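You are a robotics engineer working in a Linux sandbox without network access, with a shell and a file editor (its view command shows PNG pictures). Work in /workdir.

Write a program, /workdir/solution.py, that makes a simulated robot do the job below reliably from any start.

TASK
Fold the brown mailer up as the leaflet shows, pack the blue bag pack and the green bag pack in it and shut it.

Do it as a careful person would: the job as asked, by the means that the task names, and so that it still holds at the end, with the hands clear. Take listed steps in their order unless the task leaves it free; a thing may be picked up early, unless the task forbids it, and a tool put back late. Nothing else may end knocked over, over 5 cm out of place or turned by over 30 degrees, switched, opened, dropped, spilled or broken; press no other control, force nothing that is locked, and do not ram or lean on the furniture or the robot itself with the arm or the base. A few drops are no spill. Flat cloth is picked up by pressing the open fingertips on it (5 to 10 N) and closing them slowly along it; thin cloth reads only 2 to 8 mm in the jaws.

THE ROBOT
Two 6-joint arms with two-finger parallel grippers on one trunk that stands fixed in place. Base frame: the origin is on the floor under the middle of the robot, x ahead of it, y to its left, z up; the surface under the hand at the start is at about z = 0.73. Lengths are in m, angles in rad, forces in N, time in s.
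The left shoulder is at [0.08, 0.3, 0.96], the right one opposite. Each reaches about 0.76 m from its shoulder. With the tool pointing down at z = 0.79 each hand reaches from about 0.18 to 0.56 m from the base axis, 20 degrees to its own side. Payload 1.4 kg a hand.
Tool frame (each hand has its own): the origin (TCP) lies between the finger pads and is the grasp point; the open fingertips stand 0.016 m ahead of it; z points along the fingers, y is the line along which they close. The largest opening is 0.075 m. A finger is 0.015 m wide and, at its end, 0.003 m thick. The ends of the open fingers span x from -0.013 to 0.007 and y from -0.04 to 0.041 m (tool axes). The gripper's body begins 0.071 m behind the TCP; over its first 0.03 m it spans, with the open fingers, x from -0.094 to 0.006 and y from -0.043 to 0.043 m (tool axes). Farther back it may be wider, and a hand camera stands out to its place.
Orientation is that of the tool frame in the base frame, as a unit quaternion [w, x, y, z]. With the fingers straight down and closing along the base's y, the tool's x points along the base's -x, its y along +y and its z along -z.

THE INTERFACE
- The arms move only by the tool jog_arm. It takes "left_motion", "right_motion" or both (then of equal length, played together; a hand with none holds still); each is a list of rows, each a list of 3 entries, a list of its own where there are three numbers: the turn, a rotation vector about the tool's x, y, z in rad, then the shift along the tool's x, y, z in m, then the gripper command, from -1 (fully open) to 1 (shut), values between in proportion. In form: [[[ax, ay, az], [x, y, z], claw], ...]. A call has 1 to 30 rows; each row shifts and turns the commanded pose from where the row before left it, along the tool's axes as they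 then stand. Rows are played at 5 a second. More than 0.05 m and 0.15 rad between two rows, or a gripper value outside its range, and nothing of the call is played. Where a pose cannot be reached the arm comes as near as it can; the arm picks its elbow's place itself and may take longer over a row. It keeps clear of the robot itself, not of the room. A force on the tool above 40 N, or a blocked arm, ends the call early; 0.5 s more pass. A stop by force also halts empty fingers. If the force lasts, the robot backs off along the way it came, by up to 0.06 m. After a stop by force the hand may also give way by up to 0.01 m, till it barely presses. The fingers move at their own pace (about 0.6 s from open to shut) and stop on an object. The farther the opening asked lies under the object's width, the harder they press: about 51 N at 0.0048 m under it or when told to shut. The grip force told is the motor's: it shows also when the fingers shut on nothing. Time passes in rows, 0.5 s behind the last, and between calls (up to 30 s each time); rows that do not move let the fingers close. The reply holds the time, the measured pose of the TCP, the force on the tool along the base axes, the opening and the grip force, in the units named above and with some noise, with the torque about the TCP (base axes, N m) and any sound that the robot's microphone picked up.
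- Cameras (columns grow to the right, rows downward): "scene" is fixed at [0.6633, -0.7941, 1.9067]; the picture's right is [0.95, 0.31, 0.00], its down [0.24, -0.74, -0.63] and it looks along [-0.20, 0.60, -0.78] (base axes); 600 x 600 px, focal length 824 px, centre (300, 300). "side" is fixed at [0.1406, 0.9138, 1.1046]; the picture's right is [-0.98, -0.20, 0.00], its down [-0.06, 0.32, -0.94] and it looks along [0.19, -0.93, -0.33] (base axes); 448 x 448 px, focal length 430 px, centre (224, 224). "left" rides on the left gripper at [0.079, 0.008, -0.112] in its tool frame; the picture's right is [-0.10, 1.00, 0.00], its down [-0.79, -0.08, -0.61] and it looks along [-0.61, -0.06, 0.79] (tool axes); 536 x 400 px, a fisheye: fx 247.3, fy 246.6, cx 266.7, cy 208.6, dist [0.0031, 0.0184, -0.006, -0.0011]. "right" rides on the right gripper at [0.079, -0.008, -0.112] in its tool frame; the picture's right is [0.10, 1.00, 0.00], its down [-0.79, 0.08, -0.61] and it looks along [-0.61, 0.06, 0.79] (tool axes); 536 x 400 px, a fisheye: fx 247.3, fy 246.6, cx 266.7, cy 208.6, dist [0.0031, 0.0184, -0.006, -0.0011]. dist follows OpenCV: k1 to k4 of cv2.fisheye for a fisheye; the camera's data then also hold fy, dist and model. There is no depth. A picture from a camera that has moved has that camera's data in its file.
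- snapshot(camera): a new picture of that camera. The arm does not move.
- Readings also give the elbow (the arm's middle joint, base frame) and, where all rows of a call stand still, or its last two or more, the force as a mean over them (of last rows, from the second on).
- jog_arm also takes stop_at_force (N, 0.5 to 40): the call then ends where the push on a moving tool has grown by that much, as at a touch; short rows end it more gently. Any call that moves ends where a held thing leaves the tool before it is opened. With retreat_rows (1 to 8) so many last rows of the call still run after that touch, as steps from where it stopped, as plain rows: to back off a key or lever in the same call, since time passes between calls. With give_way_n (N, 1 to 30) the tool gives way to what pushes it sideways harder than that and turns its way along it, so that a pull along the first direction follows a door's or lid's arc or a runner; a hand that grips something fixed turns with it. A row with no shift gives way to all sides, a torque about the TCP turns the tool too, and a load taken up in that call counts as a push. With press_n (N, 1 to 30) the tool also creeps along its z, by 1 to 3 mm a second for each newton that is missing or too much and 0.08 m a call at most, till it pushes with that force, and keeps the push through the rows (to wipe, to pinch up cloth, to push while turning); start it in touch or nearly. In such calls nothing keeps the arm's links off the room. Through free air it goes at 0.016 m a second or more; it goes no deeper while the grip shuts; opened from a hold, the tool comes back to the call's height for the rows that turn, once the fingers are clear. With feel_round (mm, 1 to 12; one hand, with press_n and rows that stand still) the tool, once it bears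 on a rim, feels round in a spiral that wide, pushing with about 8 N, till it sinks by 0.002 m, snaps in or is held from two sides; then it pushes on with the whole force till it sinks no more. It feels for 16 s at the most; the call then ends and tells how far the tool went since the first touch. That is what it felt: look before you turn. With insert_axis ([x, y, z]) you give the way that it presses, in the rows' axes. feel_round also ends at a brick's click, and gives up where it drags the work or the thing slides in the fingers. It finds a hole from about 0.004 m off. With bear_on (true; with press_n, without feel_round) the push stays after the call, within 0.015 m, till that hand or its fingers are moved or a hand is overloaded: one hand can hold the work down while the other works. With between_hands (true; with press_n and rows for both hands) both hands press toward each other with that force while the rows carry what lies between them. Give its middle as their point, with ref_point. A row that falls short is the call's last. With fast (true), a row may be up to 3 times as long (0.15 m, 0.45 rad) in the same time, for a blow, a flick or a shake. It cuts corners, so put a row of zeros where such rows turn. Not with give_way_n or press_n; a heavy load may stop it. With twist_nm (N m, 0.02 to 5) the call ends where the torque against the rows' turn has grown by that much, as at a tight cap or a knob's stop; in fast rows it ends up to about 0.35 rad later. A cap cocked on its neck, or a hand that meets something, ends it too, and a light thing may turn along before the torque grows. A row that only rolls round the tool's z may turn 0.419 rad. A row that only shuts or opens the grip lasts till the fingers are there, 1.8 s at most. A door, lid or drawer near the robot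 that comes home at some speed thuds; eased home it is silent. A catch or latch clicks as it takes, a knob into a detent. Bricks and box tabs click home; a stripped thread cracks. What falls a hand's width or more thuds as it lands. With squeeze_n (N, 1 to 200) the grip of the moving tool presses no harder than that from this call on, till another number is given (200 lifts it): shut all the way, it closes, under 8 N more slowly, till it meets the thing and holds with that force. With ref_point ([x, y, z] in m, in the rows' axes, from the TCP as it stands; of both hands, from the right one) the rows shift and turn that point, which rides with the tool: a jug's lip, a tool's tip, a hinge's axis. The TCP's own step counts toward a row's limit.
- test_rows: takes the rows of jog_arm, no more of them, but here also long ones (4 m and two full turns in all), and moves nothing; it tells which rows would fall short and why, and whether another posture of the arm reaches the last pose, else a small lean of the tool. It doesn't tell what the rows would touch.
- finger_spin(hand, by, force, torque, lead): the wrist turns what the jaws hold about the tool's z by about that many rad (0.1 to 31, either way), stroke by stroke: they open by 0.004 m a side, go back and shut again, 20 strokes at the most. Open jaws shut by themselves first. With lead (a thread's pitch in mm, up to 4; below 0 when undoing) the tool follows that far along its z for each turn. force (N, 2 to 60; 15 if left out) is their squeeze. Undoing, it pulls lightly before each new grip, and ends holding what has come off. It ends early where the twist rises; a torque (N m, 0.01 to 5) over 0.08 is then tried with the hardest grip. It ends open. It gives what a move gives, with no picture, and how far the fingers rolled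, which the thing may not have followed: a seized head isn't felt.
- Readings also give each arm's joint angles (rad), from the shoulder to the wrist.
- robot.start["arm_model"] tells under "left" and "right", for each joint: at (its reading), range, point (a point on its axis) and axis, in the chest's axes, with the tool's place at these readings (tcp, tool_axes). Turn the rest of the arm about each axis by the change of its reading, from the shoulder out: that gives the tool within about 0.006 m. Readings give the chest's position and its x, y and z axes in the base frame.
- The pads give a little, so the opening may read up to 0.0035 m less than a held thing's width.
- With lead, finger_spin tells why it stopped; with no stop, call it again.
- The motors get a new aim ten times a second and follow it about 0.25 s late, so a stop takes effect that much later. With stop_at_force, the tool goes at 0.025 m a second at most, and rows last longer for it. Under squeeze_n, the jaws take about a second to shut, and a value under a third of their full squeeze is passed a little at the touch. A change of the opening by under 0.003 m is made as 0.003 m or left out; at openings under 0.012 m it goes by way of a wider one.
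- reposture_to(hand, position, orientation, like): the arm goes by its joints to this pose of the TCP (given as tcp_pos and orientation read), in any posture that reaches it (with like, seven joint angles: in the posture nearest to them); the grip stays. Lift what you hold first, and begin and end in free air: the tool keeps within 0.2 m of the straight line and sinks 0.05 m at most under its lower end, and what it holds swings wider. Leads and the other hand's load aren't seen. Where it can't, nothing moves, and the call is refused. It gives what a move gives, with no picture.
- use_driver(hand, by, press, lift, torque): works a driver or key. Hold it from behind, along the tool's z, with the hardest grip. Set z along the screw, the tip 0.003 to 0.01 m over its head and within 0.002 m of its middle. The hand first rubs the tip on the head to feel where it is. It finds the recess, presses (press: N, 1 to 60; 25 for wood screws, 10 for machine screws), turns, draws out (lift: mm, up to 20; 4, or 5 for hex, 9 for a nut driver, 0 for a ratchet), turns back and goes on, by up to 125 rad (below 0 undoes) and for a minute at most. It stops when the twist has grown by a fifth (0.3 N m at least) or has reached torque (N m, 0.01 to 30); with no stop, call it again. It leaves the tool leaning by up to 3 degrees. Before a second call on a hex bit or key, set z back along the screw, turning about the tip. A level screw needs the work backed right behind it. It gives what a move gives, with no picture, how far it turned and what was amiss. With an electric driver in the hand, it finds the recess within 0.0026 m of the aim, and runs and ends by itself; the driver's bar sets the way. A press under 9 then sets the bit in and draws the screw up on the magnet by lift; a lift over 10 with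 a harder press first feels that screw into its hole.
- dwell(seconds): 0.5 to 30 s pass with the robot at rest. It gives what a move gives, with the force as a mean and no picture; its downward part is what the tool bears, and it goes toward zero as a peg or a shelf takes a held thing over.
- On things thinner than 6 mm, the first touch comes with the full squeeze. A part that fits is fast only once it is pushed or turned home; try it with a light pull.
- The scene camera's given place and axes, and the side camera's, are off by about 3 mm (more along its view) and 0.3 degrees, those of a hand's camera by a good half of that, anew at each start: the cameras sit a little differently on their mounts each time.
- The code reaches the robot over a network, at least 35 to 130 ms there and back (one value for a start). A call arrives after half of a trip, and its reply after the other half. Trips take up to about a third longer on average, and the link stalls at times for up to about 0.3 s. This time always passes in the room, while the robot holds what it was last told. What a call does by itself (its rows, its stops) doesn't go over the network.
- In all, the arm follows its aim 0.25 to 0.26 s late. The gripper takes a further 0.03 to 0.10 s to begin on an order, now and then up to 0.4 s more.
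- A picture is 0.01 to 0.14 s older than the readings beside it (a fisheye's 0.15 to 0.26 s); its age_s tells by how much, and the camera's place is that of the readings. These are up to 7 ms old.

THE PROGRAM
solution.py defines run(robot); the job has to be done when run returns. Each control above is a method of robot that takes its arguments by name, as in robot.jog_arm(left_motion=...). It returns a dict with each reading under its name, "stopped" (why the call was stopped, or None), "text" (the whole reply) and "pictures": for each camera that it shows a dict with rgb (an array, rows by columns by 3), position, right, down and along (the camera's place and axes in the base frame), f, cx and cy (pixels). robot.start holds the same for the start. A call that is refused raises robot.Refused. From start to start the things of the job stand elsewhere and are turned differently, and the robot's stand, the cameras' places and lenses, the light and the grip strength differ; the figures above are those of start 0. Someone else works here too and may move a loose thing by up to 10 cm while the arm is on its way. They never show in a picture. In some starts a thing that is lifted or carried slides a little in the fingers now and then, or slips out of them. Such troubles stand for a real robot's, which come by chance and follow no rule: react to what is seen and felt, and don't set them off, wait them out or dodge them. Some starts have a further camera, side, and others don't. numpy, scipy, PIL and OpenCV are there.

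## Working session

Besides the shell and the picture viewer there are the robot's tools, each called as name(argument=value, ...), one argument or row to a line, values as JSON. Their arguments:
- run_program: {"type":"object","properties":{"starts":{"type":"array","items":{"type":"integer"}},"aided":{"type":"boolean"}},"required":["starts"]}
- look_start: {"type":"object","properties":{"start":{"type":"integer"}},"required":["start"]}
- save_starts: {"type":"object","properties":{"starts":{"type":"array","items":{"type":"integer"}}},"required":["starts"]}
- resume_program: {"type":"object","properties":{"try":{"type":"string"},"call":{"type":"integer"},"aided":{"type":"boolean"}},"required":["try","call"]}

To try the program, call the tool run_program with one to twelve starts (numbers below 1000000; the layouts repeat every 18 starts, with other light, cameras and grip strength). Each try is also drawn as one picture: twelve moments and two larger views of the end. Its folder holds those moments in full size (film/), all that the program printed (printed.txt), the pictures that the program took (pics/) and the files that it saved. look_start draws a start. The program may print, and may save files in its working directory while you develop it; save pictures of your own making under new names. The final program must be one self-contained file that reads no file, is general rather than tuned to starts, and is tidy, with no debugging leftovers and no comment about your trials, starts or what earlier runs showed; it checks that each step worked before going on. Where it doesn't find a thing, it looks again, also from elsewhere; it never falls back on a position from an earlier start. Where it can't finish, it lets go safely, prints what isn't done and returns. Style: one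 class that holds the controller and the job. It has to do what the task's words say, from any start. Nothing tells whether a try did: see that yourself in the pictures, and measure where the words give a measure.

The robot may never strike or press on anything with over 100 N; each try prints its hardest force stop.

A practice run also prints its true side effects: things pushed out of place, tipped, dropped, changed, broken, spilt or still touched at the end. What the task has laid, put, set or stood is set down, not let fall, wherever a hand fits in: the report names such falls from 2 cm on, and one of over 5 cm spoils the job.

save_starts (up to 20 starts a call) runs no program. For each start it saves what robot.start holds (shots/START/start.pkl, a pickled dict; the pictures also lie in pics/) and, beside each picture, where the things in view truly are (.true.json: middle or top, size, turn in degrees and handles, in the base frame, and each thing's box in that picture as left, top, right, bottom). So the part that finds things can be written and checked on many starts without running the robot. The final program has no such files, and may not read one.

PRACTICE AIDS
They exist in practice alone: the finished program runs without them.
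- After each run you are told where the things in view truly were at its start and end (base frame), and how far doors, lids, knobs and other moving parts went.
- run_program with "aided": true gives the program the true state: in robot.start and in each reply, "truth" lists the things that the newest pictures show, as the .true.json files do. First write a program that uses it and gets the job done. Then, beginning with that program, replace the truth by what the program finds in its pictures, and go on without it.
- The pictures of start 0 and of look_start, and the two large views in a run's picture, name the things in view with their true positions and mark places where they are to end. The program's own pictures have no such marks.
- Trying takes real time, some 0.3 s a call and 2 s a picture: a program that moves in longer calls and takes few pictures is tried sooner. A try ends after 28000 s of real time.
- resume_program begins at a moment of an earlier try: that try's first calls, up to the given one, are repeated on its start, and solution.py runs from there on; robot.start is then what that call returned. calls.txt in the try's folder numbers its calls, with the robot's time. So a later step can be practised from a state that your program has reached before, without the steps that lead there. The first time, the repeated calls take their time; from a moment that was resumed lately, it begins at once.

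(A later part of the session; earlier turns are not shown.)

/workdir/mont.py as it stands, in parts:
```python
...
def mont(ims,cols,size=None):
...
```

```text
truly, at the start (base frame, m): brown mailer middle [0.533, -0.047, 0.731], turned 47.0 degrees; blue bag pack middle [0.489, 0.256, 0.738], turned -22.0 degrees; brown mailer inside top [0.53, -0.045, 0.733], turned 47.0 degrees; green bag pack middle [0.354, -0.359, 0.738], turned 30.0 degrees; brown mailer left inner wall middle [0.406, -0.186, 0.731], turned to 0.0 degrees (shut 90.0, open 0.0); brown mailer left wall top middle [0.427, -0.162, 0.731], turned to 0.0 degrees (shut 90.0, open 0.0); brown mailer left back ear middle [0.396, -0.076, 0.731], turned to 0.0 degrees (shut 90.0, open 0.0); brown mailer left outer wall middle [0.45, -0.138, 0.731], turned to -0.0 degrees (shut 90.0, open 0.0); brown mailer left lid wing middle [0.341, -0.011, 0.731], turned to 0.0 degrees (shut 90.0, open 0.0); brown mailer left front ear middle [0.516, -0.187, 0.731], turned to -0.0 degrees (shut 90.0, open 0.0); brown mailer back wall middle [0.471, 0.009, 0.731], turned to -0.0 degrees (shut 90.0, open 0.0); brown mailer lid middle [0.411, 0.065, 0.731], turned to -0.0 degrees (shut 90.0, open 0.0); brown mailer front wall middle [0.594, -0.104, 0.731], turned to 0.0 degrees (shut 90.0, open 0.0); brown mailer tuck flap middle [0.354, 0.117, 0.731], turned to -0.0 degrees (shut 90.0, open 0.0); brown mailer right back ear middle [0.549, 0.092, 0.731], turned to 0.0 degrees (shut 90.0, open 0.0); brown mailer right lid wing middle [0.481, 0.141, 0.731], turned to 0.0 degrees (shut 90.0, open 0.0)
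truly, at the end (base frame, m): brown mailer middle [0.449, -0.077, 0.731], turned 16.0 degrees; blue bag pack middle [0.447, -0.079, 0.741], turned 14.0 degrees; brown mailer inside top [0.448, -0.074, 0.733], turned 16.0 degrees; green bag pack middle [0.455, -0.075, 0.758], turned -165.0 degrees; brown mailer left front ear middle [0.371, -0.131, 0.76], turned to 89.5 degrees (shut 90.0, open 0.0); brown mailer left wall top middle [0.363, -0.102, 0.791], turned to 81.2 degrees (shut 90.0, open 0.0); brown mailer left outer wall middle [0.359, -0.103, 0.761], turned to 89.6 degrees (shut 90.0, open 0.0); brown mailer left inner wall middle [0.366, -0.101, 0.763], turned to 98.0 degrees (shut 90.0, open 0.0); brown mailer left lid wing middle [0.374, -0.098, 0.767], turned to 101.1 degrees (shut 90.0, open 0.0); brown mailer front wall middle [0.464, -0.13, 0.761], turned to 89.4 degrees (shut 90.0, open 0.0); brown mailer tuck flap middle [0.463, -0.127, 0.76], turned to 88.1 degrees (shut 90.0, open 0.0); brown mailer left back ear middle [0.355, -0.073, 0.759], turned to 89.5 degrees (shut 90.0, open 0.0); brown mailer lid middle [0.449, -0.077, 0.788], turned to 91.5 degrees (shut 90.0, open 0.0); brown mailer back wall middle [0.435, -0.026, 0.761], turned to 91.0 degrees (shut 90.0, open 0.0); brown mailer right front ear middle [0.544, -0.082, 0.76], turned to 89.5 degrees (shut 90.0, open 0.0); brown mailer right wall top middle [0.536, -0.053, 0.791], turned to 81.3 degrees (shut 90.0, open 0.0)
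truly, parts that move: brown mailer left inner wall turns from 90 (shut) to 0 (open) degrees: 0 at the start, 0 to 109.1 on the way, 98 at the end; brown mailer left wall top turns from 90 (shut) to 0 (open) degrees: 0 at the start, 0 to 95.6 on the way, 81.2 at the end; brown mailer left back ear turns from 90 (shut) to 0 (open) degrees: 0 at the start, -27.3 to 152.9 on the way, 89.5 at the end; brown mailer left outer wall turns from 90 (shut) to 0 (open) degrees: -0 at the start, -0 to 90.5 on the way, 89.6 at the end; brown mailer left lid wing turns from 90 (shut) to 0 (open) degrees: 0 at the start, -8.5 to 172 on the way, 101.1 at the end; brown mailer left front ear turns from 90 (shut) to 0 (open) degrees: -0 at the start, -18.5 to 155.9 on the way, 89.5 at the end; brown mailer back wall turns from 90 (shut) to 0 (open) degrees: -0 at the start, -0 to 148.9 on the way, 91 at the end; brown mailer lid turns from 90 (shut) to 0 (open) degrees: -0 at the start, -6.3 to 91.5 on the way, 91.5 at the end
The mailer is folded, packed and shut.

start 118: the program ran to its end; ended at 1170 s after 418 calls; force stops 0; side effects: none; picture: runs/126_start118/film.png
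truly, at the start (base frame, m): brown mailer middle [0.37, 0.041, 0.731], turned -107.0 degrees; blue bag pack middle [0.437, 0.379, 0.738], turned 4.0 degrees; brown mailer inside top [0.374, 0.04, 0.733], turned -107.0 degrees; green bag pack middle [0.503, -0.232, 0.738], turned -156.0 degrees; brown mailer left front ear middle [0.326, 0.174, 0.731], turned to -0.0 degrees (shut 90.0, open 0.0); brown mailer front wall middle [0.291, 0.066, 0.731], turned to 0.0 degrees (shut 90.0, open 0.0); brown mailer left outer wall middle [0.407, 0.158, 0.731], turned to -0.0 degrees (shut 90.0, open 0.0); brown mailer left wall top middle [0.417, 0.19, 0.731], turned to 0.0 degrees (shut 90.0, open 0.0); brown mailer left inner wall middle [0.426, 0.22, 0.731], turned to 0.0 degrees (shut 90.0, open 0.0); brown mailer left back ear middle [0.483, 0.125, 0.731], turned to 0.0 degrees (shut 90.0, open 0.0); brown mailer right front ear middle [0.258, -0.043, 0.731], turned to -0.0 degrees (shut 90.0, open 0.0); brown mailer back wall middle [0.45, 0.016, 0.731], turned to -0.0 degrees (shut 90.0, open 0.0); brown mailer right outer wall middle [0.333, -0.077, 0.731], turned to -0.0 degrees (shut 90.0, open 0.0); brown mailer right wall top middle [0.324, -0.108, 0.731], turned to 0.0 degrees (shut 90.0, open 0.0); brown mailer left lid wing middle [0.56, 0.09, 0.731], turned to 0.0 degrees (shut 90.0, open 0.0); brown mailer right back ear middle [0.415, -0.092, 0.731], turned to 0.0 degrees (shut 90.0, open 0.0)
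truly, at the end (base frame, m): brown mailer middle [0.447, -0.082, 0.731], turned 11.0 degrees; blue bag pack middle [0.441, -0.084, 0.741], turned 11.0 degrees; brown mailer inside top [0.446, -0.078, 0.733], turned 11.0 degrees; green bag pack middle [0.441, -0.082, 0.758], turned 12.0 degrees; brown mailer left front ear middle [0.365, -0.13, 0.76], turned to 89.5 degrees (shut 90.0, open 0.0); brown mailer left wall top middle [0.359, -0.1, 0.791], turned to 81.2 degrees (shut 90.0, open 0.0); brown mailer left outer wall middle [0.355, -0.101, 0.761], turned to 89.6 degrees (shut 90.0, open 0.0); brown mailer left inner wall middle [0.362, -0.099, 0.763], turned to 98.0 degrees (shut 90.0, open 0.0); brown mailer left lid wing middle [0.37, -0.097, 0.767], turned to 100.9 degrees (shut 90.0, open 0.0); brown mailer front wall middle [0.458, -0.135, 0.761], turned to 89.4 degrees (shut 90.0, open 0.0); brown mailer tuck flap middle [0.457, -0.132, 0.76], turned to 88.1 degrees (shut 90.0, open 0.0); brown mailer left back ear middle [0.353, -0.071, 0.759], turned to 89.5 degrees (shut 90.0, open 0.0); brown mailer lid middle [0.447, -0.082, 0.788], turned to 91.5 degrees (shut 90.0, open 0.0); brown mailer back wall middle [0.436, -0.03, 0.761], turned to 91.0 degrees (shut 90.0, open 0.0); brown mailer right wall top middle [0.535, -0.064, 0.791], turned to 80.8 degrees (shut 90.0, open 0.0); brown mailer right lid wing middle [0.523, -0.066, 0.767], turned to 101.0 degrees (shut 90.0, open 0.0)
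truly, parts that move: brown mailer left front ear turns from 90 (shut) to 0 (open) degrees: -0 at the start, -19.4 to 155.4 on the way, 89.5 at the end; brown mailer front wall turns from 90 (shut) to 0 (open) degrees: 0 at the start, 0 to 144.9 on the way, 89.4 at the end; brown mailer left outer wall turns from 90 (shut) to 0 (open) degrees: -0 at the start, -0 to 90.5 on the way, 89.6 at the end; brown mailer left wall top turns from 90 (shut) to 0 (open) degrees: 0 at the start, 0 to 96.2 on the way, 81.2 at the end; brown mailer left inner wall turns from 90 (shut) to 0 (open) degrees: 0 at the start, 0 to 108.6 on the way, 98 at the end; brown mailer left back ear turns from 90 (shut) to 0 (open) degrees: 0 at the start, -14.5 to 151.6 on the way, 89.5 at the end; brown mailer right front ear turns from 90 (shut) to 0 (open) degrees: -0 at the start, -19.4 to 155.6 on the way, 89.5 at the end; brown mailer back wall turns from 90 (shut) to 0 (open) degrees: -0 at the start, -0.1 to 148.5 on the way, 91 at the end
The mailer is folded, packed and shut.

start 119: the program ran to its end; ended at 1133 s after 406 calls; force stops 0; side effects: none; picture: runs/126_start119/film.png
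truly, at the start (base frame, m): brown mailer middle [0.447, -0.026, 0.731], turned -123.0 degrees; blue bag pack middle [0.602, 0.293, 0.738], turned 4.0 degrees; brown mailer inside top [0.45, -0.028, 0.733], turned -123.0 degrees; green bag pack middle [0.431, -0.418, 0.738], turned 2.0 degrees; brown mailer right inner wall middle [0.344, -0.183, 0.731], turned to 0.0 degrees (shut 90.0, open 0.0); brown mailer right wall top middle [0.362, -0.156, 0.731], turned to 0.0 degrees (shut 90.0, open 0.0); brown mailer right front ear middle [0.316, -0.076, 0.731], turned to -0.0 degrees (shut 90.0, open 0.0); brown mailer right outer wall middle [0.38, -0.129, 0.731], turned to -0.0 degrees (shut 90.0, open 0.0); brown mailer right back ear middle [0.454, -0.166, 0.731], turned to 0.0 degrees (shut 90.0, open 0.0); brown mailer front wall middle [0.377, 0.02, 0.731], turned to 0.0 degrees (shut 90.0, open 0.0); brown mailer back wall middle [0.517, -0.071, 0.731], turned to -0.0 degrees (shut 90.0, open 0.0); brown mailer right lid wing middle [0.53, -0.203, 0.731], turned to 0.0 degrees (shut 90.0, open 0.0); brown mailer lid middle [0.586, -0.116, 0.731], turned to -0.0 degrees (shut 90.0, open 0.0); brown mailer left front ear middle [0.44, 0.115, 0.731], turned to -0.0 degrees (shut 90.0, open 0.0); brown mailer left outer wall middle [0.514, 0.077, 0.731], turned to -0.0 degrees (shut 90.0, open 0.0); brown mailer left back ear middle [0.578, 0.025, 0.731], turned to 0.0 degrees (shut 90.0, open 0.0)
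truly, at the end (base frame, m): brown mailer middle [0.45, -0.064, 0.731], turned 11.0 degrees; blue bag pack middle [0.449, -0.067, 0.741], turned 12.0 degrees; brown mailer inside top [0.449, -0.06, 0.733], turned 11.0 degrees; green bag pack middle [0.448, -0.065, 0.758], turned -168.0 degrees; brown mailer left front ear middle [0.367, -0.112, 0.76], turned to 89.5 degrees (shut 90.0, open 0.0); brown mailer left wall top middle [0.361, -0.082, 0.791], turned to 80.9 degrees (shut 90.0, open 0.0); brown mailer left outer wall middle [0.358, -0.082, 0.761], turned to 89.6 degrees (shut 90.0, open 0.0); brown mailer front wall middle [0.46, -0.117, 0.761], turned to 89.4 degrees (shut 90.0, open 0.0); brown mailer left inner wall middle [0.365, -0.081, 0.763], turned to 98.3 degrees (shut 90.0, open 0.0); brown mailer left lid wing middle [0.373, -0.078, 0.767], turned to 101.0 degrees (shut 90.0, open 0.0); brown mailer tuck flap middle [0.46, -0.114, 0.76], turned to 88.1 degrees (shut 90.0, open 0.0); brown mailer left back ear middle [0.356, -0.052, 0.759], turned to 89.5 degrees (shut 90.0, open 0.0); brown mailer lid middle [0.45, -0.064, 0.788], turned to 91.5 degrees (shut 90.0, open 0.0); brown mailer right front ear middle [0.544, -0.077, 0.76], turned to 89.5 degrees (shut 90.0, open 0.0); brown mailer back wall middle [0.439, -0.012, 0.761], turned to 91.0 degrees (shut 90.0, open 0.0); brown mailer right wall top middle [0.538, -0.047, 0.791], turned to 80.4 degrees (shut 90.0, open 0.0)
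truly, parts that move: brown mailer right inner wall turns from 90 (shut) to 0 (open) degrees: 0 at the start, 0 to 107.7 on the way, 98.8 at the end; brown mailer right wall top turns from 90 (shut) to 0 (open) degrees: 0 at the start, 0 to 95.6 on the way, 80.4 at the end; brown mailer right front ear turns from 90 (shut) to 0 (open) degrees: -0 at the start, -20.9 to 160.7 on the way, 89.5 at the end; brown mailer right outer wall turns from 90 (shut) to 0 (open) degrees: -0 at the start, -0 to 90.5 on the way, 89.6 at the end; brown mailer right back ear turns from 90 (shut) to 0 (open) degrees: 0 at the start, -24.6 to 152.8 on the way, 89.5 at the end; brown mailer front wall turns from 90 (shut) to 0 (open) degrees: 0 at the start, 0 to 145.5 on the way, 89.4 at the end; brown mailer back wall turns from 90 (shut) to 0 (open) degrees: -0 at the start, -0 to 148.2 on the way, 91 at the end; brown mailer right lid wing turns from 90 (shut) to 0 (open) degrees: 0 at the start, -11.9 to 172 on the way, 100.9 at the end
The mailer is folded, packed and shut.

start 120: the program ran to its end; ended at 1189 s after 426 calls; force stops 0; side effects: none; picture: runs/126_start120/film.png
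truly, at the start (base frame, m): brown mailer middle [0.422, 0.109, 0.731], turned 19.0 degrees; blue bag pack middle [0.526, 0.44, 0.738], turned -21.0 degrees; brown mailer inside top [0.421, 0.113, 0.733], turned 19.0 degrees; green bag pack middle [0.292, -0.182, 0.738], turned 158.0 degrees; brown mailer left front ear middle [0.341, -0.006, 0.731], turned to -0.0 degrees (shut 90.0, open 0.0); brown mailer left inner wall middle [0.244, 0.048, 0.731], turned to 0.0 degrees (shut 90.0, open 0.0); brown mailer left wall top middle [0.275, 0.058, 0.731], turned to 0.0 degrees (shut 90.0, open 0.0); brown mailer left outer wall middle [0.306, 0.069, 0.731], turned to -0.0 degrees (shut 90.0, open 0.0); brown mailer front wall middle [0.449, 0.03, 0.731], turned to 0.0 degrees (shut 90.0, open 0.0); brown mailer left back ear middle [0.288, 0.15, 0.731], turned to 0.0 degrees (shut 90.0, open 0.0); brown mailer tuck flap middle [0.342, 0.339, 0.731], turned to -0.0 degrees (shut 90.0, open 0.0); brown mailer back wall middle [0.395, 0.188, 0.731], turned to -0.0 degrees (shut 90.0, open 0.0); brown mailer left lid wing middle [0.27, 0.232, 0.731], turned to 0.0 degrees (shut 90.0, open 0.0); brown mailer lid middle [0.368, 0.266, 0.731], turned to -0.0 degrees (shut 90.0, open 0.0); brown mailer right front ear middle [0.556, 0.068, 0.731], turned to -0.0 degrees (shut 90.0, open 0.0); brown mailer right outer wall middle [0.538, 0.149, 0.731], turned to -0.0 degrees (shut 90.0, open 0.0)
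truly, at the end (base frame, m): brown mailer middle [0.46, -0.07, 0.731], turned 14.0 degrees; blue bag pack middle [0.463, -0.067, 0.741], turned 15.0 degrees; brown mailer inside top [0.459, -0.066, 0.733], turned 14.0 degrees; green bag pack middle [0.466, -0.063, 0.758], turned 16.0 degrees; brown mailer left front ear middle [0.38, -0.121, 0.76], turned to 89.5 degrees (shut 90.0, open 0.0); brown mailer left wall top middle [0.373, -0.092, 0.791], turned to 81.1 degrees (shut 90.0, open 0.0); brown mailer left outer wall middle [0.369, -0.093, 0.761], turned to 89.6 degrees (shut 90.0, open 0.0); brown mailer left inner wall middle [0.376, -0.091, 0.763], turned to 98.1 degrees (shut 90.0, open 0.0); brown mailer left lid wing middle [0.384, -0.088, 0.767], turned to 101.1 degrees (shut 90.0, open 0.0); brown mailer front wall middle [0.473, -0.122, 0.761], turned to 89.4 degrees (shut 90.0, open 0.0); brown mailer tuck flap middle [0.473, -0.119, 0.76], turned to 88.1 degrees (shut 90.0, open 0.0); brown mailer left back ear middle [0.365, -0.063, 0.759], turned to 89.5 degrees (shut 90.0, open 0.0); brown mailer lid middle [0.46, -0.069, 0.788], turned to 91.5 degrees (shut 90.0, open 0.0); brown mailer back wall middle [0.447, -0.018, 0.761], turned to 91.0 degrees (shut 90.0, open 0.0); brown mailer right front ear middle [0.555, -0.077, 0.76], turned to 89.5 degrees (shut 90.0, open 0.0); brown mailer right wall top middle [0.547, -0.047, 0.791], turned to 80.7 degrees (shut 90.0, open 0.0)
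truly, parts that move: brown mailer left front ear turns from 90 (shut) to 0 (open) degrees: -0 at the start, -19.4 to 158.6 on the way, 89.5 at the end; brown mailer left inner wall turns from 90 (shut) to 0 (open) degrees: 0 at the start, 0 to 108.4 on the way, 98.1 at the end; brown mailer left wall top turns from 90 (shut) to 0 (open) degrees: 0 at the start, 0 to 98.3 on the way, 81.1 at the end; brown mailer left outer wall turns from 90 (shut) to 0 (open) degrees: -0 at the start, -0 to 90.5 on the way, 89.6 at the end; brown mailer front wall turns from 90 (shut) to 0 (open) degrees: 0 at the start, 0 to 145 on the way, 89.4 at the end; brown mailer left back ear turns from 90 (shut) to 0 (open) degrees: 0 at the start, -27.4 to 150 on the way, 89.5 at the end; brown mailer tuck flap turns from 90 (shut) to 0 (open) degrees: -0 at the start, -2 to 115.9 on the way, 88.1 at the end; brown mailer back wall turns from 90 (shut) to 0 (open) degrees: -0 at the start, -0.1 to 148.7 on the way, 91 at the end
The mailer is folded, packed and shut.

start 121: the program ran to its end; ended at 1140 s after 401 calls; force stops 1, the hardest at 40 N; side effects: none; picture: runs/126_start121/film.png
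truly, at the start (base frame, m): brown mailer middle [0.429, -0.093, 0.731], turned 37.0 degrees; blue bag pack middle [0.465, 0.28, 0.738], turned 61.0 degrees; brown mailer inside top [0.427, -0.09, 0.733], turned 37.0 degrees; green bag pack middle [0.364, -0.437, 0.738], turned -19.0 degrees; brown mailer tuck flap middle [0.284, 0.103, 0.731], turned to -0.0 degrees (shut 90.0, open 0.0); brown mailer lid middle [0.33, 0.04, 0.731], turned to -0.0 degrees (shut 90.0, open 0.0); brown mailer right lid wing middle [0.413, 0.102, 0.731], turned to 0.0 degrees (shut 90.0, open 0.0); brown mailer back wall middle [0.379, -0.026, 0.731], turned to -0.0 degrees (shut 90.0, open 0.0); brown mailer left lid wing middle [0.247, -0.021, 0.731], turned to 0.0 degrees (shut 90.0, open 0.0); brown mailer right back ear middle [0.471, 0.041, 0.731], turned to 0.0 degrees (shut 90.0, open 0.0); brown mailer left back ear middle [0.289, -0.095, 0.731], turned to 0.0 degrees (shut 90.0, open 0.0); brown mailer left wall top middle [0.304, -0.186, 0.731], turned to 0.0 degrees (shut 90.0, open 0.0); brown mailer left inner wall middle [0.278, -0.205, 0.731], turned to 0.0 degrees (shut 90.0, open 0.0); brown mailer left outer wall middle [0.33, -0.166, 0.731], turned to -0.0 degrees (shut 90.0, open 0.0); brown mailer left front ear middle [0.387, -0.226, 0.731], turned to -0.0 degrees (shut 90.0, open 0.0); brown mailer right outer wall middle [0.528, -0.019, 0.731], turned to -0.0 degrees (shut 90.0, open 0.0)
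truly, at the end (base frame, m): brown mailer middle [0.448, -0.093, 0.731], turned 18.0 degrees; blue bag pack middle [0.449, -0.095, 0.741], turned 19.0 degrees; brown mailer inside top [0.447, -0.089, 0.733], turned 18.0 degrees; green bag pack middle [0.453, -0.09, 0.758], turned -160.0 degrees; brown mailer left front ear middle [0.372, -0.15, 0.76], turned to 89.5 degrees (shut 90.0, open 0.0); brown mailer left wall top middle [0.362, -0.121, 0.791], turned to 81.1 degrees (shut 90.0, open 0.0); brown mailer left outer wall middle [0.359, -0.122, 0.761], turned to 89.6 degrees (shut 90.0, open 0.0); brown mailer left inner wall middle [0.366, -0.12, 0.763], turned to 98.1 degrees (shut 90.0, open 0.0); brown mailer left lid wing middle [0.374, -0.116, 0.767], turned to 101.0 degrees (shut 90.0, open 0.0); brown mailer front wall middle [0.465, -0.144, 0.761], turned to 89.4 degrees (shut 90.0, open 0.0); brown mailer tuck flap middle [0.464, -0.141, 0.76], turned to 88.1 degrees (shut 90.0, open 0.0); brown mailer left back ear middle [0.353, -0.093, 0.759], turned to 89.5 degrees (shut 90.0, open 0.0); brown mailer lid middle [0.448, -0.092, 0.788], turned to 91.5 degrees (shut 90.0, open 0.0); brown mailer back wall middle [0.431, -0.042, 0.761], turned to 91.1 degrees (shut 90.0, open 0.0); brown mailer right front ear middle [0.543, -0.093, 0.76], turned to 89.5 degrees (shut 90.0, open 0.0); brown mailer right wall top middle [0.534, -0.064, 0.791], turned to 81.3 degrees (shut 90.0, open 0.0)
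truly, parts that move: brown mailer tuck flap turns from 90 (shut) to 0 (open) degrees: -0 at the start, -1.1 to 115.9 on the way, 88.1 at the end; brown mailer lid turns from 90 (shut) to 0 (open) degrees: -0 at the start, -5.9 to 91.5 on the way, 91.5 at the end; brown mailer right lid wing turns from 90 (shut) to 0 (open) degrees: 0 at the start, 0 to 172 on the way, 101 at the end; brown mailer back wall turns from 90 (shut) to 0 (open) degrees: -0 at the start, -0.1 to 148.7 on the way, 91.1 at the end; brown mailer left lid wing turns from 90 (shut) to 0 (open) degrees: 0 at the start, -10.5 to 172 on the way, 101 at the end; brown mailer right back ear turns from 90 (shut) to 0 (open) degrees: 0 at the start, -15 to 149.2 on the way, 89.5 at the end; brown mailer left back ear turns from 90 (shut) to 0 (open) degrees: 0 at the start, -26.1 to 156 on the way, 89.5 at the end; brown mailer left wall top turns from 90 (shut) to 0 (open) degrees: 0 at the start, 0 to 98.5 on the way, 81.1 at the end
The mailer is folded, packed and shut.

start 122: the program ran to its end; ended at 1108 s after 395 calls; force stops 0; side effects: none; picture: runs/126_start122/film.png
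truly, at the start (base frame, m): brown mailer middle [0.445, -0.003, 0.731], turned -71.0 degrees; blue bag pack middle [0.562, 0.377, 0.738], turned 42.0 degrees; brown mailer inside top [0.449, -0.002, 0.733], turned -71.0 degrees; green bag pack middle [0.608, -0.293, 0.738], turned 153.0 degrees; brown mailer left inner wall middle [0.383, 0.175, 0.731], turned to 0.0 degrees (shut 90.0, open 0.0); brown mailer left wall top middle [0.393, 0.144, 0.731], turned to 0.0 degrees (shut 90.0, open 0.0)
truly, at the end (base frame, m): brown mailer middle [0.458, -0.084, 0.731], turned 15.0 degrees; blue bag pack middle [0.459, -0.089, 0.741], turned 13.0 degrees; brown mailer inside top [0.457, -0.08, 0.733], turned 15.0 degrees; green bag pack middle [0.466, -0.081, 0.758], turned 15.0 degrees; brown mailer left front ear middle [0.379, -0.137, 0.76], turned to 89.5 degrees (shut 90.0, open 0.0); brown mailer left wall top middle [0.371, -0.107, 0.791], turned to 81.2 degrees (shut 90.0, open 0.0); brown mailer left outer wall middle [0.368, -0.108, 0.761], turned to 89.6 degrees (shut 90.0, open 0.0); brown mailer left inner wall middle [0.375, -0.106, 0.763], turned to 98.0 degrees (shut 90.0, open 0.0); brown mailer left lid wing middle [0.383, -0.103, 0.767], turned to 101.0 degrees (shut 90.0, open 0.0); brown mailer front wall middle [0.472, -0.137, 0.761], turned to 89.4 degrees (shut 90.0, open 0.0); brown mailer tuck flap middle [0.471, -0.134, 0.76], turned to 88.1 degrees (shut 90.0, open 0.0); brown mailer left back ear middle [0.363, -0.079, 0.759], turned to 89.5 degrees (shut 90.0, open 0.0); brown mailer lid middle [0.458, -0.084, 0.788], turned to 91.5 degrees (shut 90.0, open 0.0); brown mailer back wall middle [0.444, -0.033, 0.761], turned to 91.0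 degrees (shut 90.0, open 0.0); brown mailer right front ear middle [0.553, -0.091, 0.76], turned to 89.5 degrees (shut 90.0, open 0.0); brown mailer right lid wing middle [0.533, -0.064, 0.767], turned to 101.7 degrees (shut 90.0, open 0.0)
truly, parts that move: brown mailer left inner wall turns from 90 (shut) to 0 (open) degrees: 0 at the start, 0 to 107.9 on the way, 98 at the end; brown mailer left wall top turns from 90 (shut) to 0 (open) degrees: 0 at the start, 0 to 98.1 on the way, 81.2 at the end; brown mailer right front ear turns from 90 (shut) to 0 (open) degrees: -0 at the start, -18.4 to 156.5 on the way, 89.5 at the end; brown mailer right inner wall turns from 90 (shut) to 0 (open) degrees: 0 at the start, 0 to 111.4 on the way, 98.5 at the end; brown mailer left outer wall turns from 90 (shut) to 0 (open) degrees: -0 at the start, -0 to 90.5 on the way, 89.6 at the end; brown mailer right wall top turns from 90 (shut) to 0 (open) degrees: 0 at the start, 0 to 98.1 on the way, 80.7 at the end; brown mailer left back ear turns from 90 (shut) to 0 (open) degrees: 0 at the start, -25.7 to 150.4 on the way, 89.5 at the end; brown mailer left front ear turns from 90 (shut) to 0 (open) degrees: -0 at the start, -18.4 to 162.2 on the way, 89.5 at the end
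The mailer is folded, packed and shut.

start 123: the program ran to its end; ended at 1116 s after 399 calls; force stops 0; side effects: none; picture: runs/126_start123/film.png
truly, at the start (base frame, m): brown mailer middle [0.39, 0.056, 0.731], turned -104.0 degrees; blue bag pack middle [0.593, 0.278, 0.738], turned 113.0 degrees; brown mailer inside top [0.394, 0.055, 0.733], turned -104.0 degrees; green bag pack middle [0.508, -0.186, 0.738], turned 145.0 degrees; brown mailer left inner wall middle [0.434, 0.239, 0.731], turned to 0.0 degrees (shut 90.0, open 0.0); brown mailer left front ear middle [0.337, 0.186, 0.731], turned to -0.0 degrees (shut 90.0, open 0.0); brown mailer right inner wall middle [0.346, -0.127, 0.731], turned to 0.0 degrees (shut 90.0, open 0.0); brown mailer left wall top middle [0.427, 0.208, 0.731], turned to 0.0 degrees (shut 90.0, open 0.0); brown mailer right wall top middle [0.354, -0.095, 0.731], turned to 0.0 degrees (shut 90.0, open 0.0); brown mailer left outer wall middle [0.419, 0.176, 0.731], turned to -0.0 degrees (shut 90.0, open 0.0)
truly, at the end (base frame, m): brown mailer middle [0.452, -0.082, 0.731], turned 13.0 degrees; blue bag pack middle [0.449, -0.085, 0.741], turned -167.0 degrees; brown mailer inside top [0.451, -0.078, 0.733], turned 13.0 degrees; green bag pack middle [0.458, -0.078, 0.758], turned 14.0 degrees; brown mailer left front ear middle [0.371, -0.132, 0.76], turned to 89.5 degrees (shut 90.0, open 0.0); brown mailer left wall top middle [0.364, -0.102, 0.791], turned to 81.0 degrees (shut 90.0, open 0.0); brown mailer left outer wall middle [0.361, -0.102, 0.761], turned to 89.6 degrees (shut 90.0, open 0.0); brown mailer left inner wall middle [0.368, -0.101, 0.763], turned to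 98.2 degrees (shut 90.0, open 0.0); brown mailer left lid wing middle [0.376, -0.098, 0.767], turned to 100.9 degrees (shut 90.0, open 0.0); brown mailer front wall middle [0.464, -0.135, 0.761], turned to 89.3 degrees (shut 90.0, open 0.0); brown mailer tuck flap middle [0.463, -0.132, 0.76], turned to 88.1 degrees (shut 90.0, open 0.0); brown mailer left back ear middle [0.357, -0.073, 0.759], turned to 89.5 degrees (shut 90.0, open 0.0); brown mailer lid middle [0.452, -0.081, 0.788], turned to 91.4 degrees (shut 90.0, open 0.0); brown mailer right front ear middle [0.547, -0.092, 0.76], turned to 89.5 degrees (shut 90.0, open 0.0); brown mailer back wall middle [0.44, -0.03, 0.761], turned to 91.1 degrees (shut 90.0, open 0.0); brown mailer right wall top middle [0.54, -0.062, 0.791], turned to 80.6 degrees (shut 90.0, open 0.0)
truly, parts that move: brown mailer left inner wall turns from 90 (shut) to 0 (open) degrees: 0 at the start, 0 to 113.2 on the way, 98.2 at the end; brown mailer left front ear turns from 90 (shut) to 0 (open) degrees: -0 at the start, -21.5 to 153.3 on the way, 89.5 at the end; brown mailer right inner wall turns from 90 (shut) to 0 (open) degrees: 0 at the start, 0 to 106.6 on the way, 98.6 at the end; brown mailer left wall top turns from 90 (shut) to 0 (open) degrees: 0 at the start, 0 to 96 on the way, 81 at the end; brown mailer right wall top turns from 90 (shut) to 0 (open) degrees: 0 at the start, 0 to 96.4 on the way, 80.6 at the end; brown mailer left outer wall turns from 90 (shut) to 0 (open) degrees: -0 at the start, -0 to 90.5 on the way, 89.6 at the end; brown mailer left back ear turns from 90 (shut) to 0 (open) degrees: 0 at the start, -14.5 to 152.1 on the way, 89.5 at the end; brown mailer front wall turns from 90 (shut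) to 0 (open) degrees: 0 at the start, 0 to 145.7 on the way, 89.3 at the end
The mailer is folded, packed and shut.
```

```bash
cd /workdir && cmp solution.py old/final_v4.py && echo same && wc -l solution.py && ls runs | tail -15 && ls runs/126_start113 && cat runs/126_start113/printed.txt | head -80
```

```text
same
1597 solution.py
123_start106
124_start86
125_start86
126_start112
126_start113
126_start114
126_start115
126_start116
126_start117
126_start118
126_start119
126_start120
126_start121
126_start122
126_start123
calls.txt
film
film.png
pics
printed.txt
solution.py
Setback: stopped in row 20 (right hand): the force on the tool passed its limit at 40 N (the readings are from after the stop).
Setback: stopped in row 9 (left hand): the held thing left the tool.
Setback: stopped in row 12 (left hand): the force on the tool passed its limit at 40 N (the readings are from after the stop).
The mailer is folded, packed and shut.
```

```bash
cd /workdir && cat mont.py; grep -n -i -E "stop|force" runs/126_start113/calls.txt | head -20; echo ----; head -5 runs/126_start113/calls.txt; echo; cat runs/126_start121/printed.txt | head -60
```

```text
import sys,cv2,numpy as np,pickle
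def mont(ims,cols,size=None):
    if size: ims=[cv2.resize(i,size,interpolation=cv2.INTER_AREA) for i in ims]
    h=max(i.shape[0] for i in ims); w=max(i.shape[1] for i in ims)
    rows=(len(ims)+cols-1)//cols
    o=np.zeros((rows*h,cols*w,3),np.uint8)
    for k,i in enumerate(ims):
        o[k//cols*h:k//cols*h+i.shape[0],k%cols*w:k%cols*w+i.shape[1]]=i
    return o
----
1 2.8 s jog_arm
2 2.9 s snapshot
3 6.4 s jog_arm
4 6.6 s snapshot
5 11.3 s jog_arm

The mailer is folded, packed and shut.
```

```bash
cd /workdir && ls runs/126_start113/film && python - <<'E'
import glob,cv2
from mont import mont
ims=[]
for s in range(112,124):
    f=sorted(glob.glob(f'runs/126_start{s}/film/11_*.png'))
    i=cv2.imread(f[-1]); cv2.putText(i,str(s),(10,60),0,1.2,(0,255,255),2); ims.append(i)
print(ims[0].shape)
cv2.imwrite('m126_end.png',mont(ims,4,(480,480)))
E
grep -n -v -E "s (jog_arm|snapshot|test_rows|dwell|reposture_to)$" runs/126_start113/calls.txt | head; wc -l runs/126_start113/calls.txt; ls runs/126_start113/pics | head -5
```

```text
00_0s.png
01_70s.png
02_172s.png
03_301s.png
04_548s.png
05_658s.png
06_805s.png
07_924s.png
08_1022s.png
09_1078s.png
10_1199s.png
11_1268s.png
(400, 640, 3)
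480 runs/126_start113/calls.txt
000_left.json
000_left.png
000_right.json
000_right.png
000_scene.json
```

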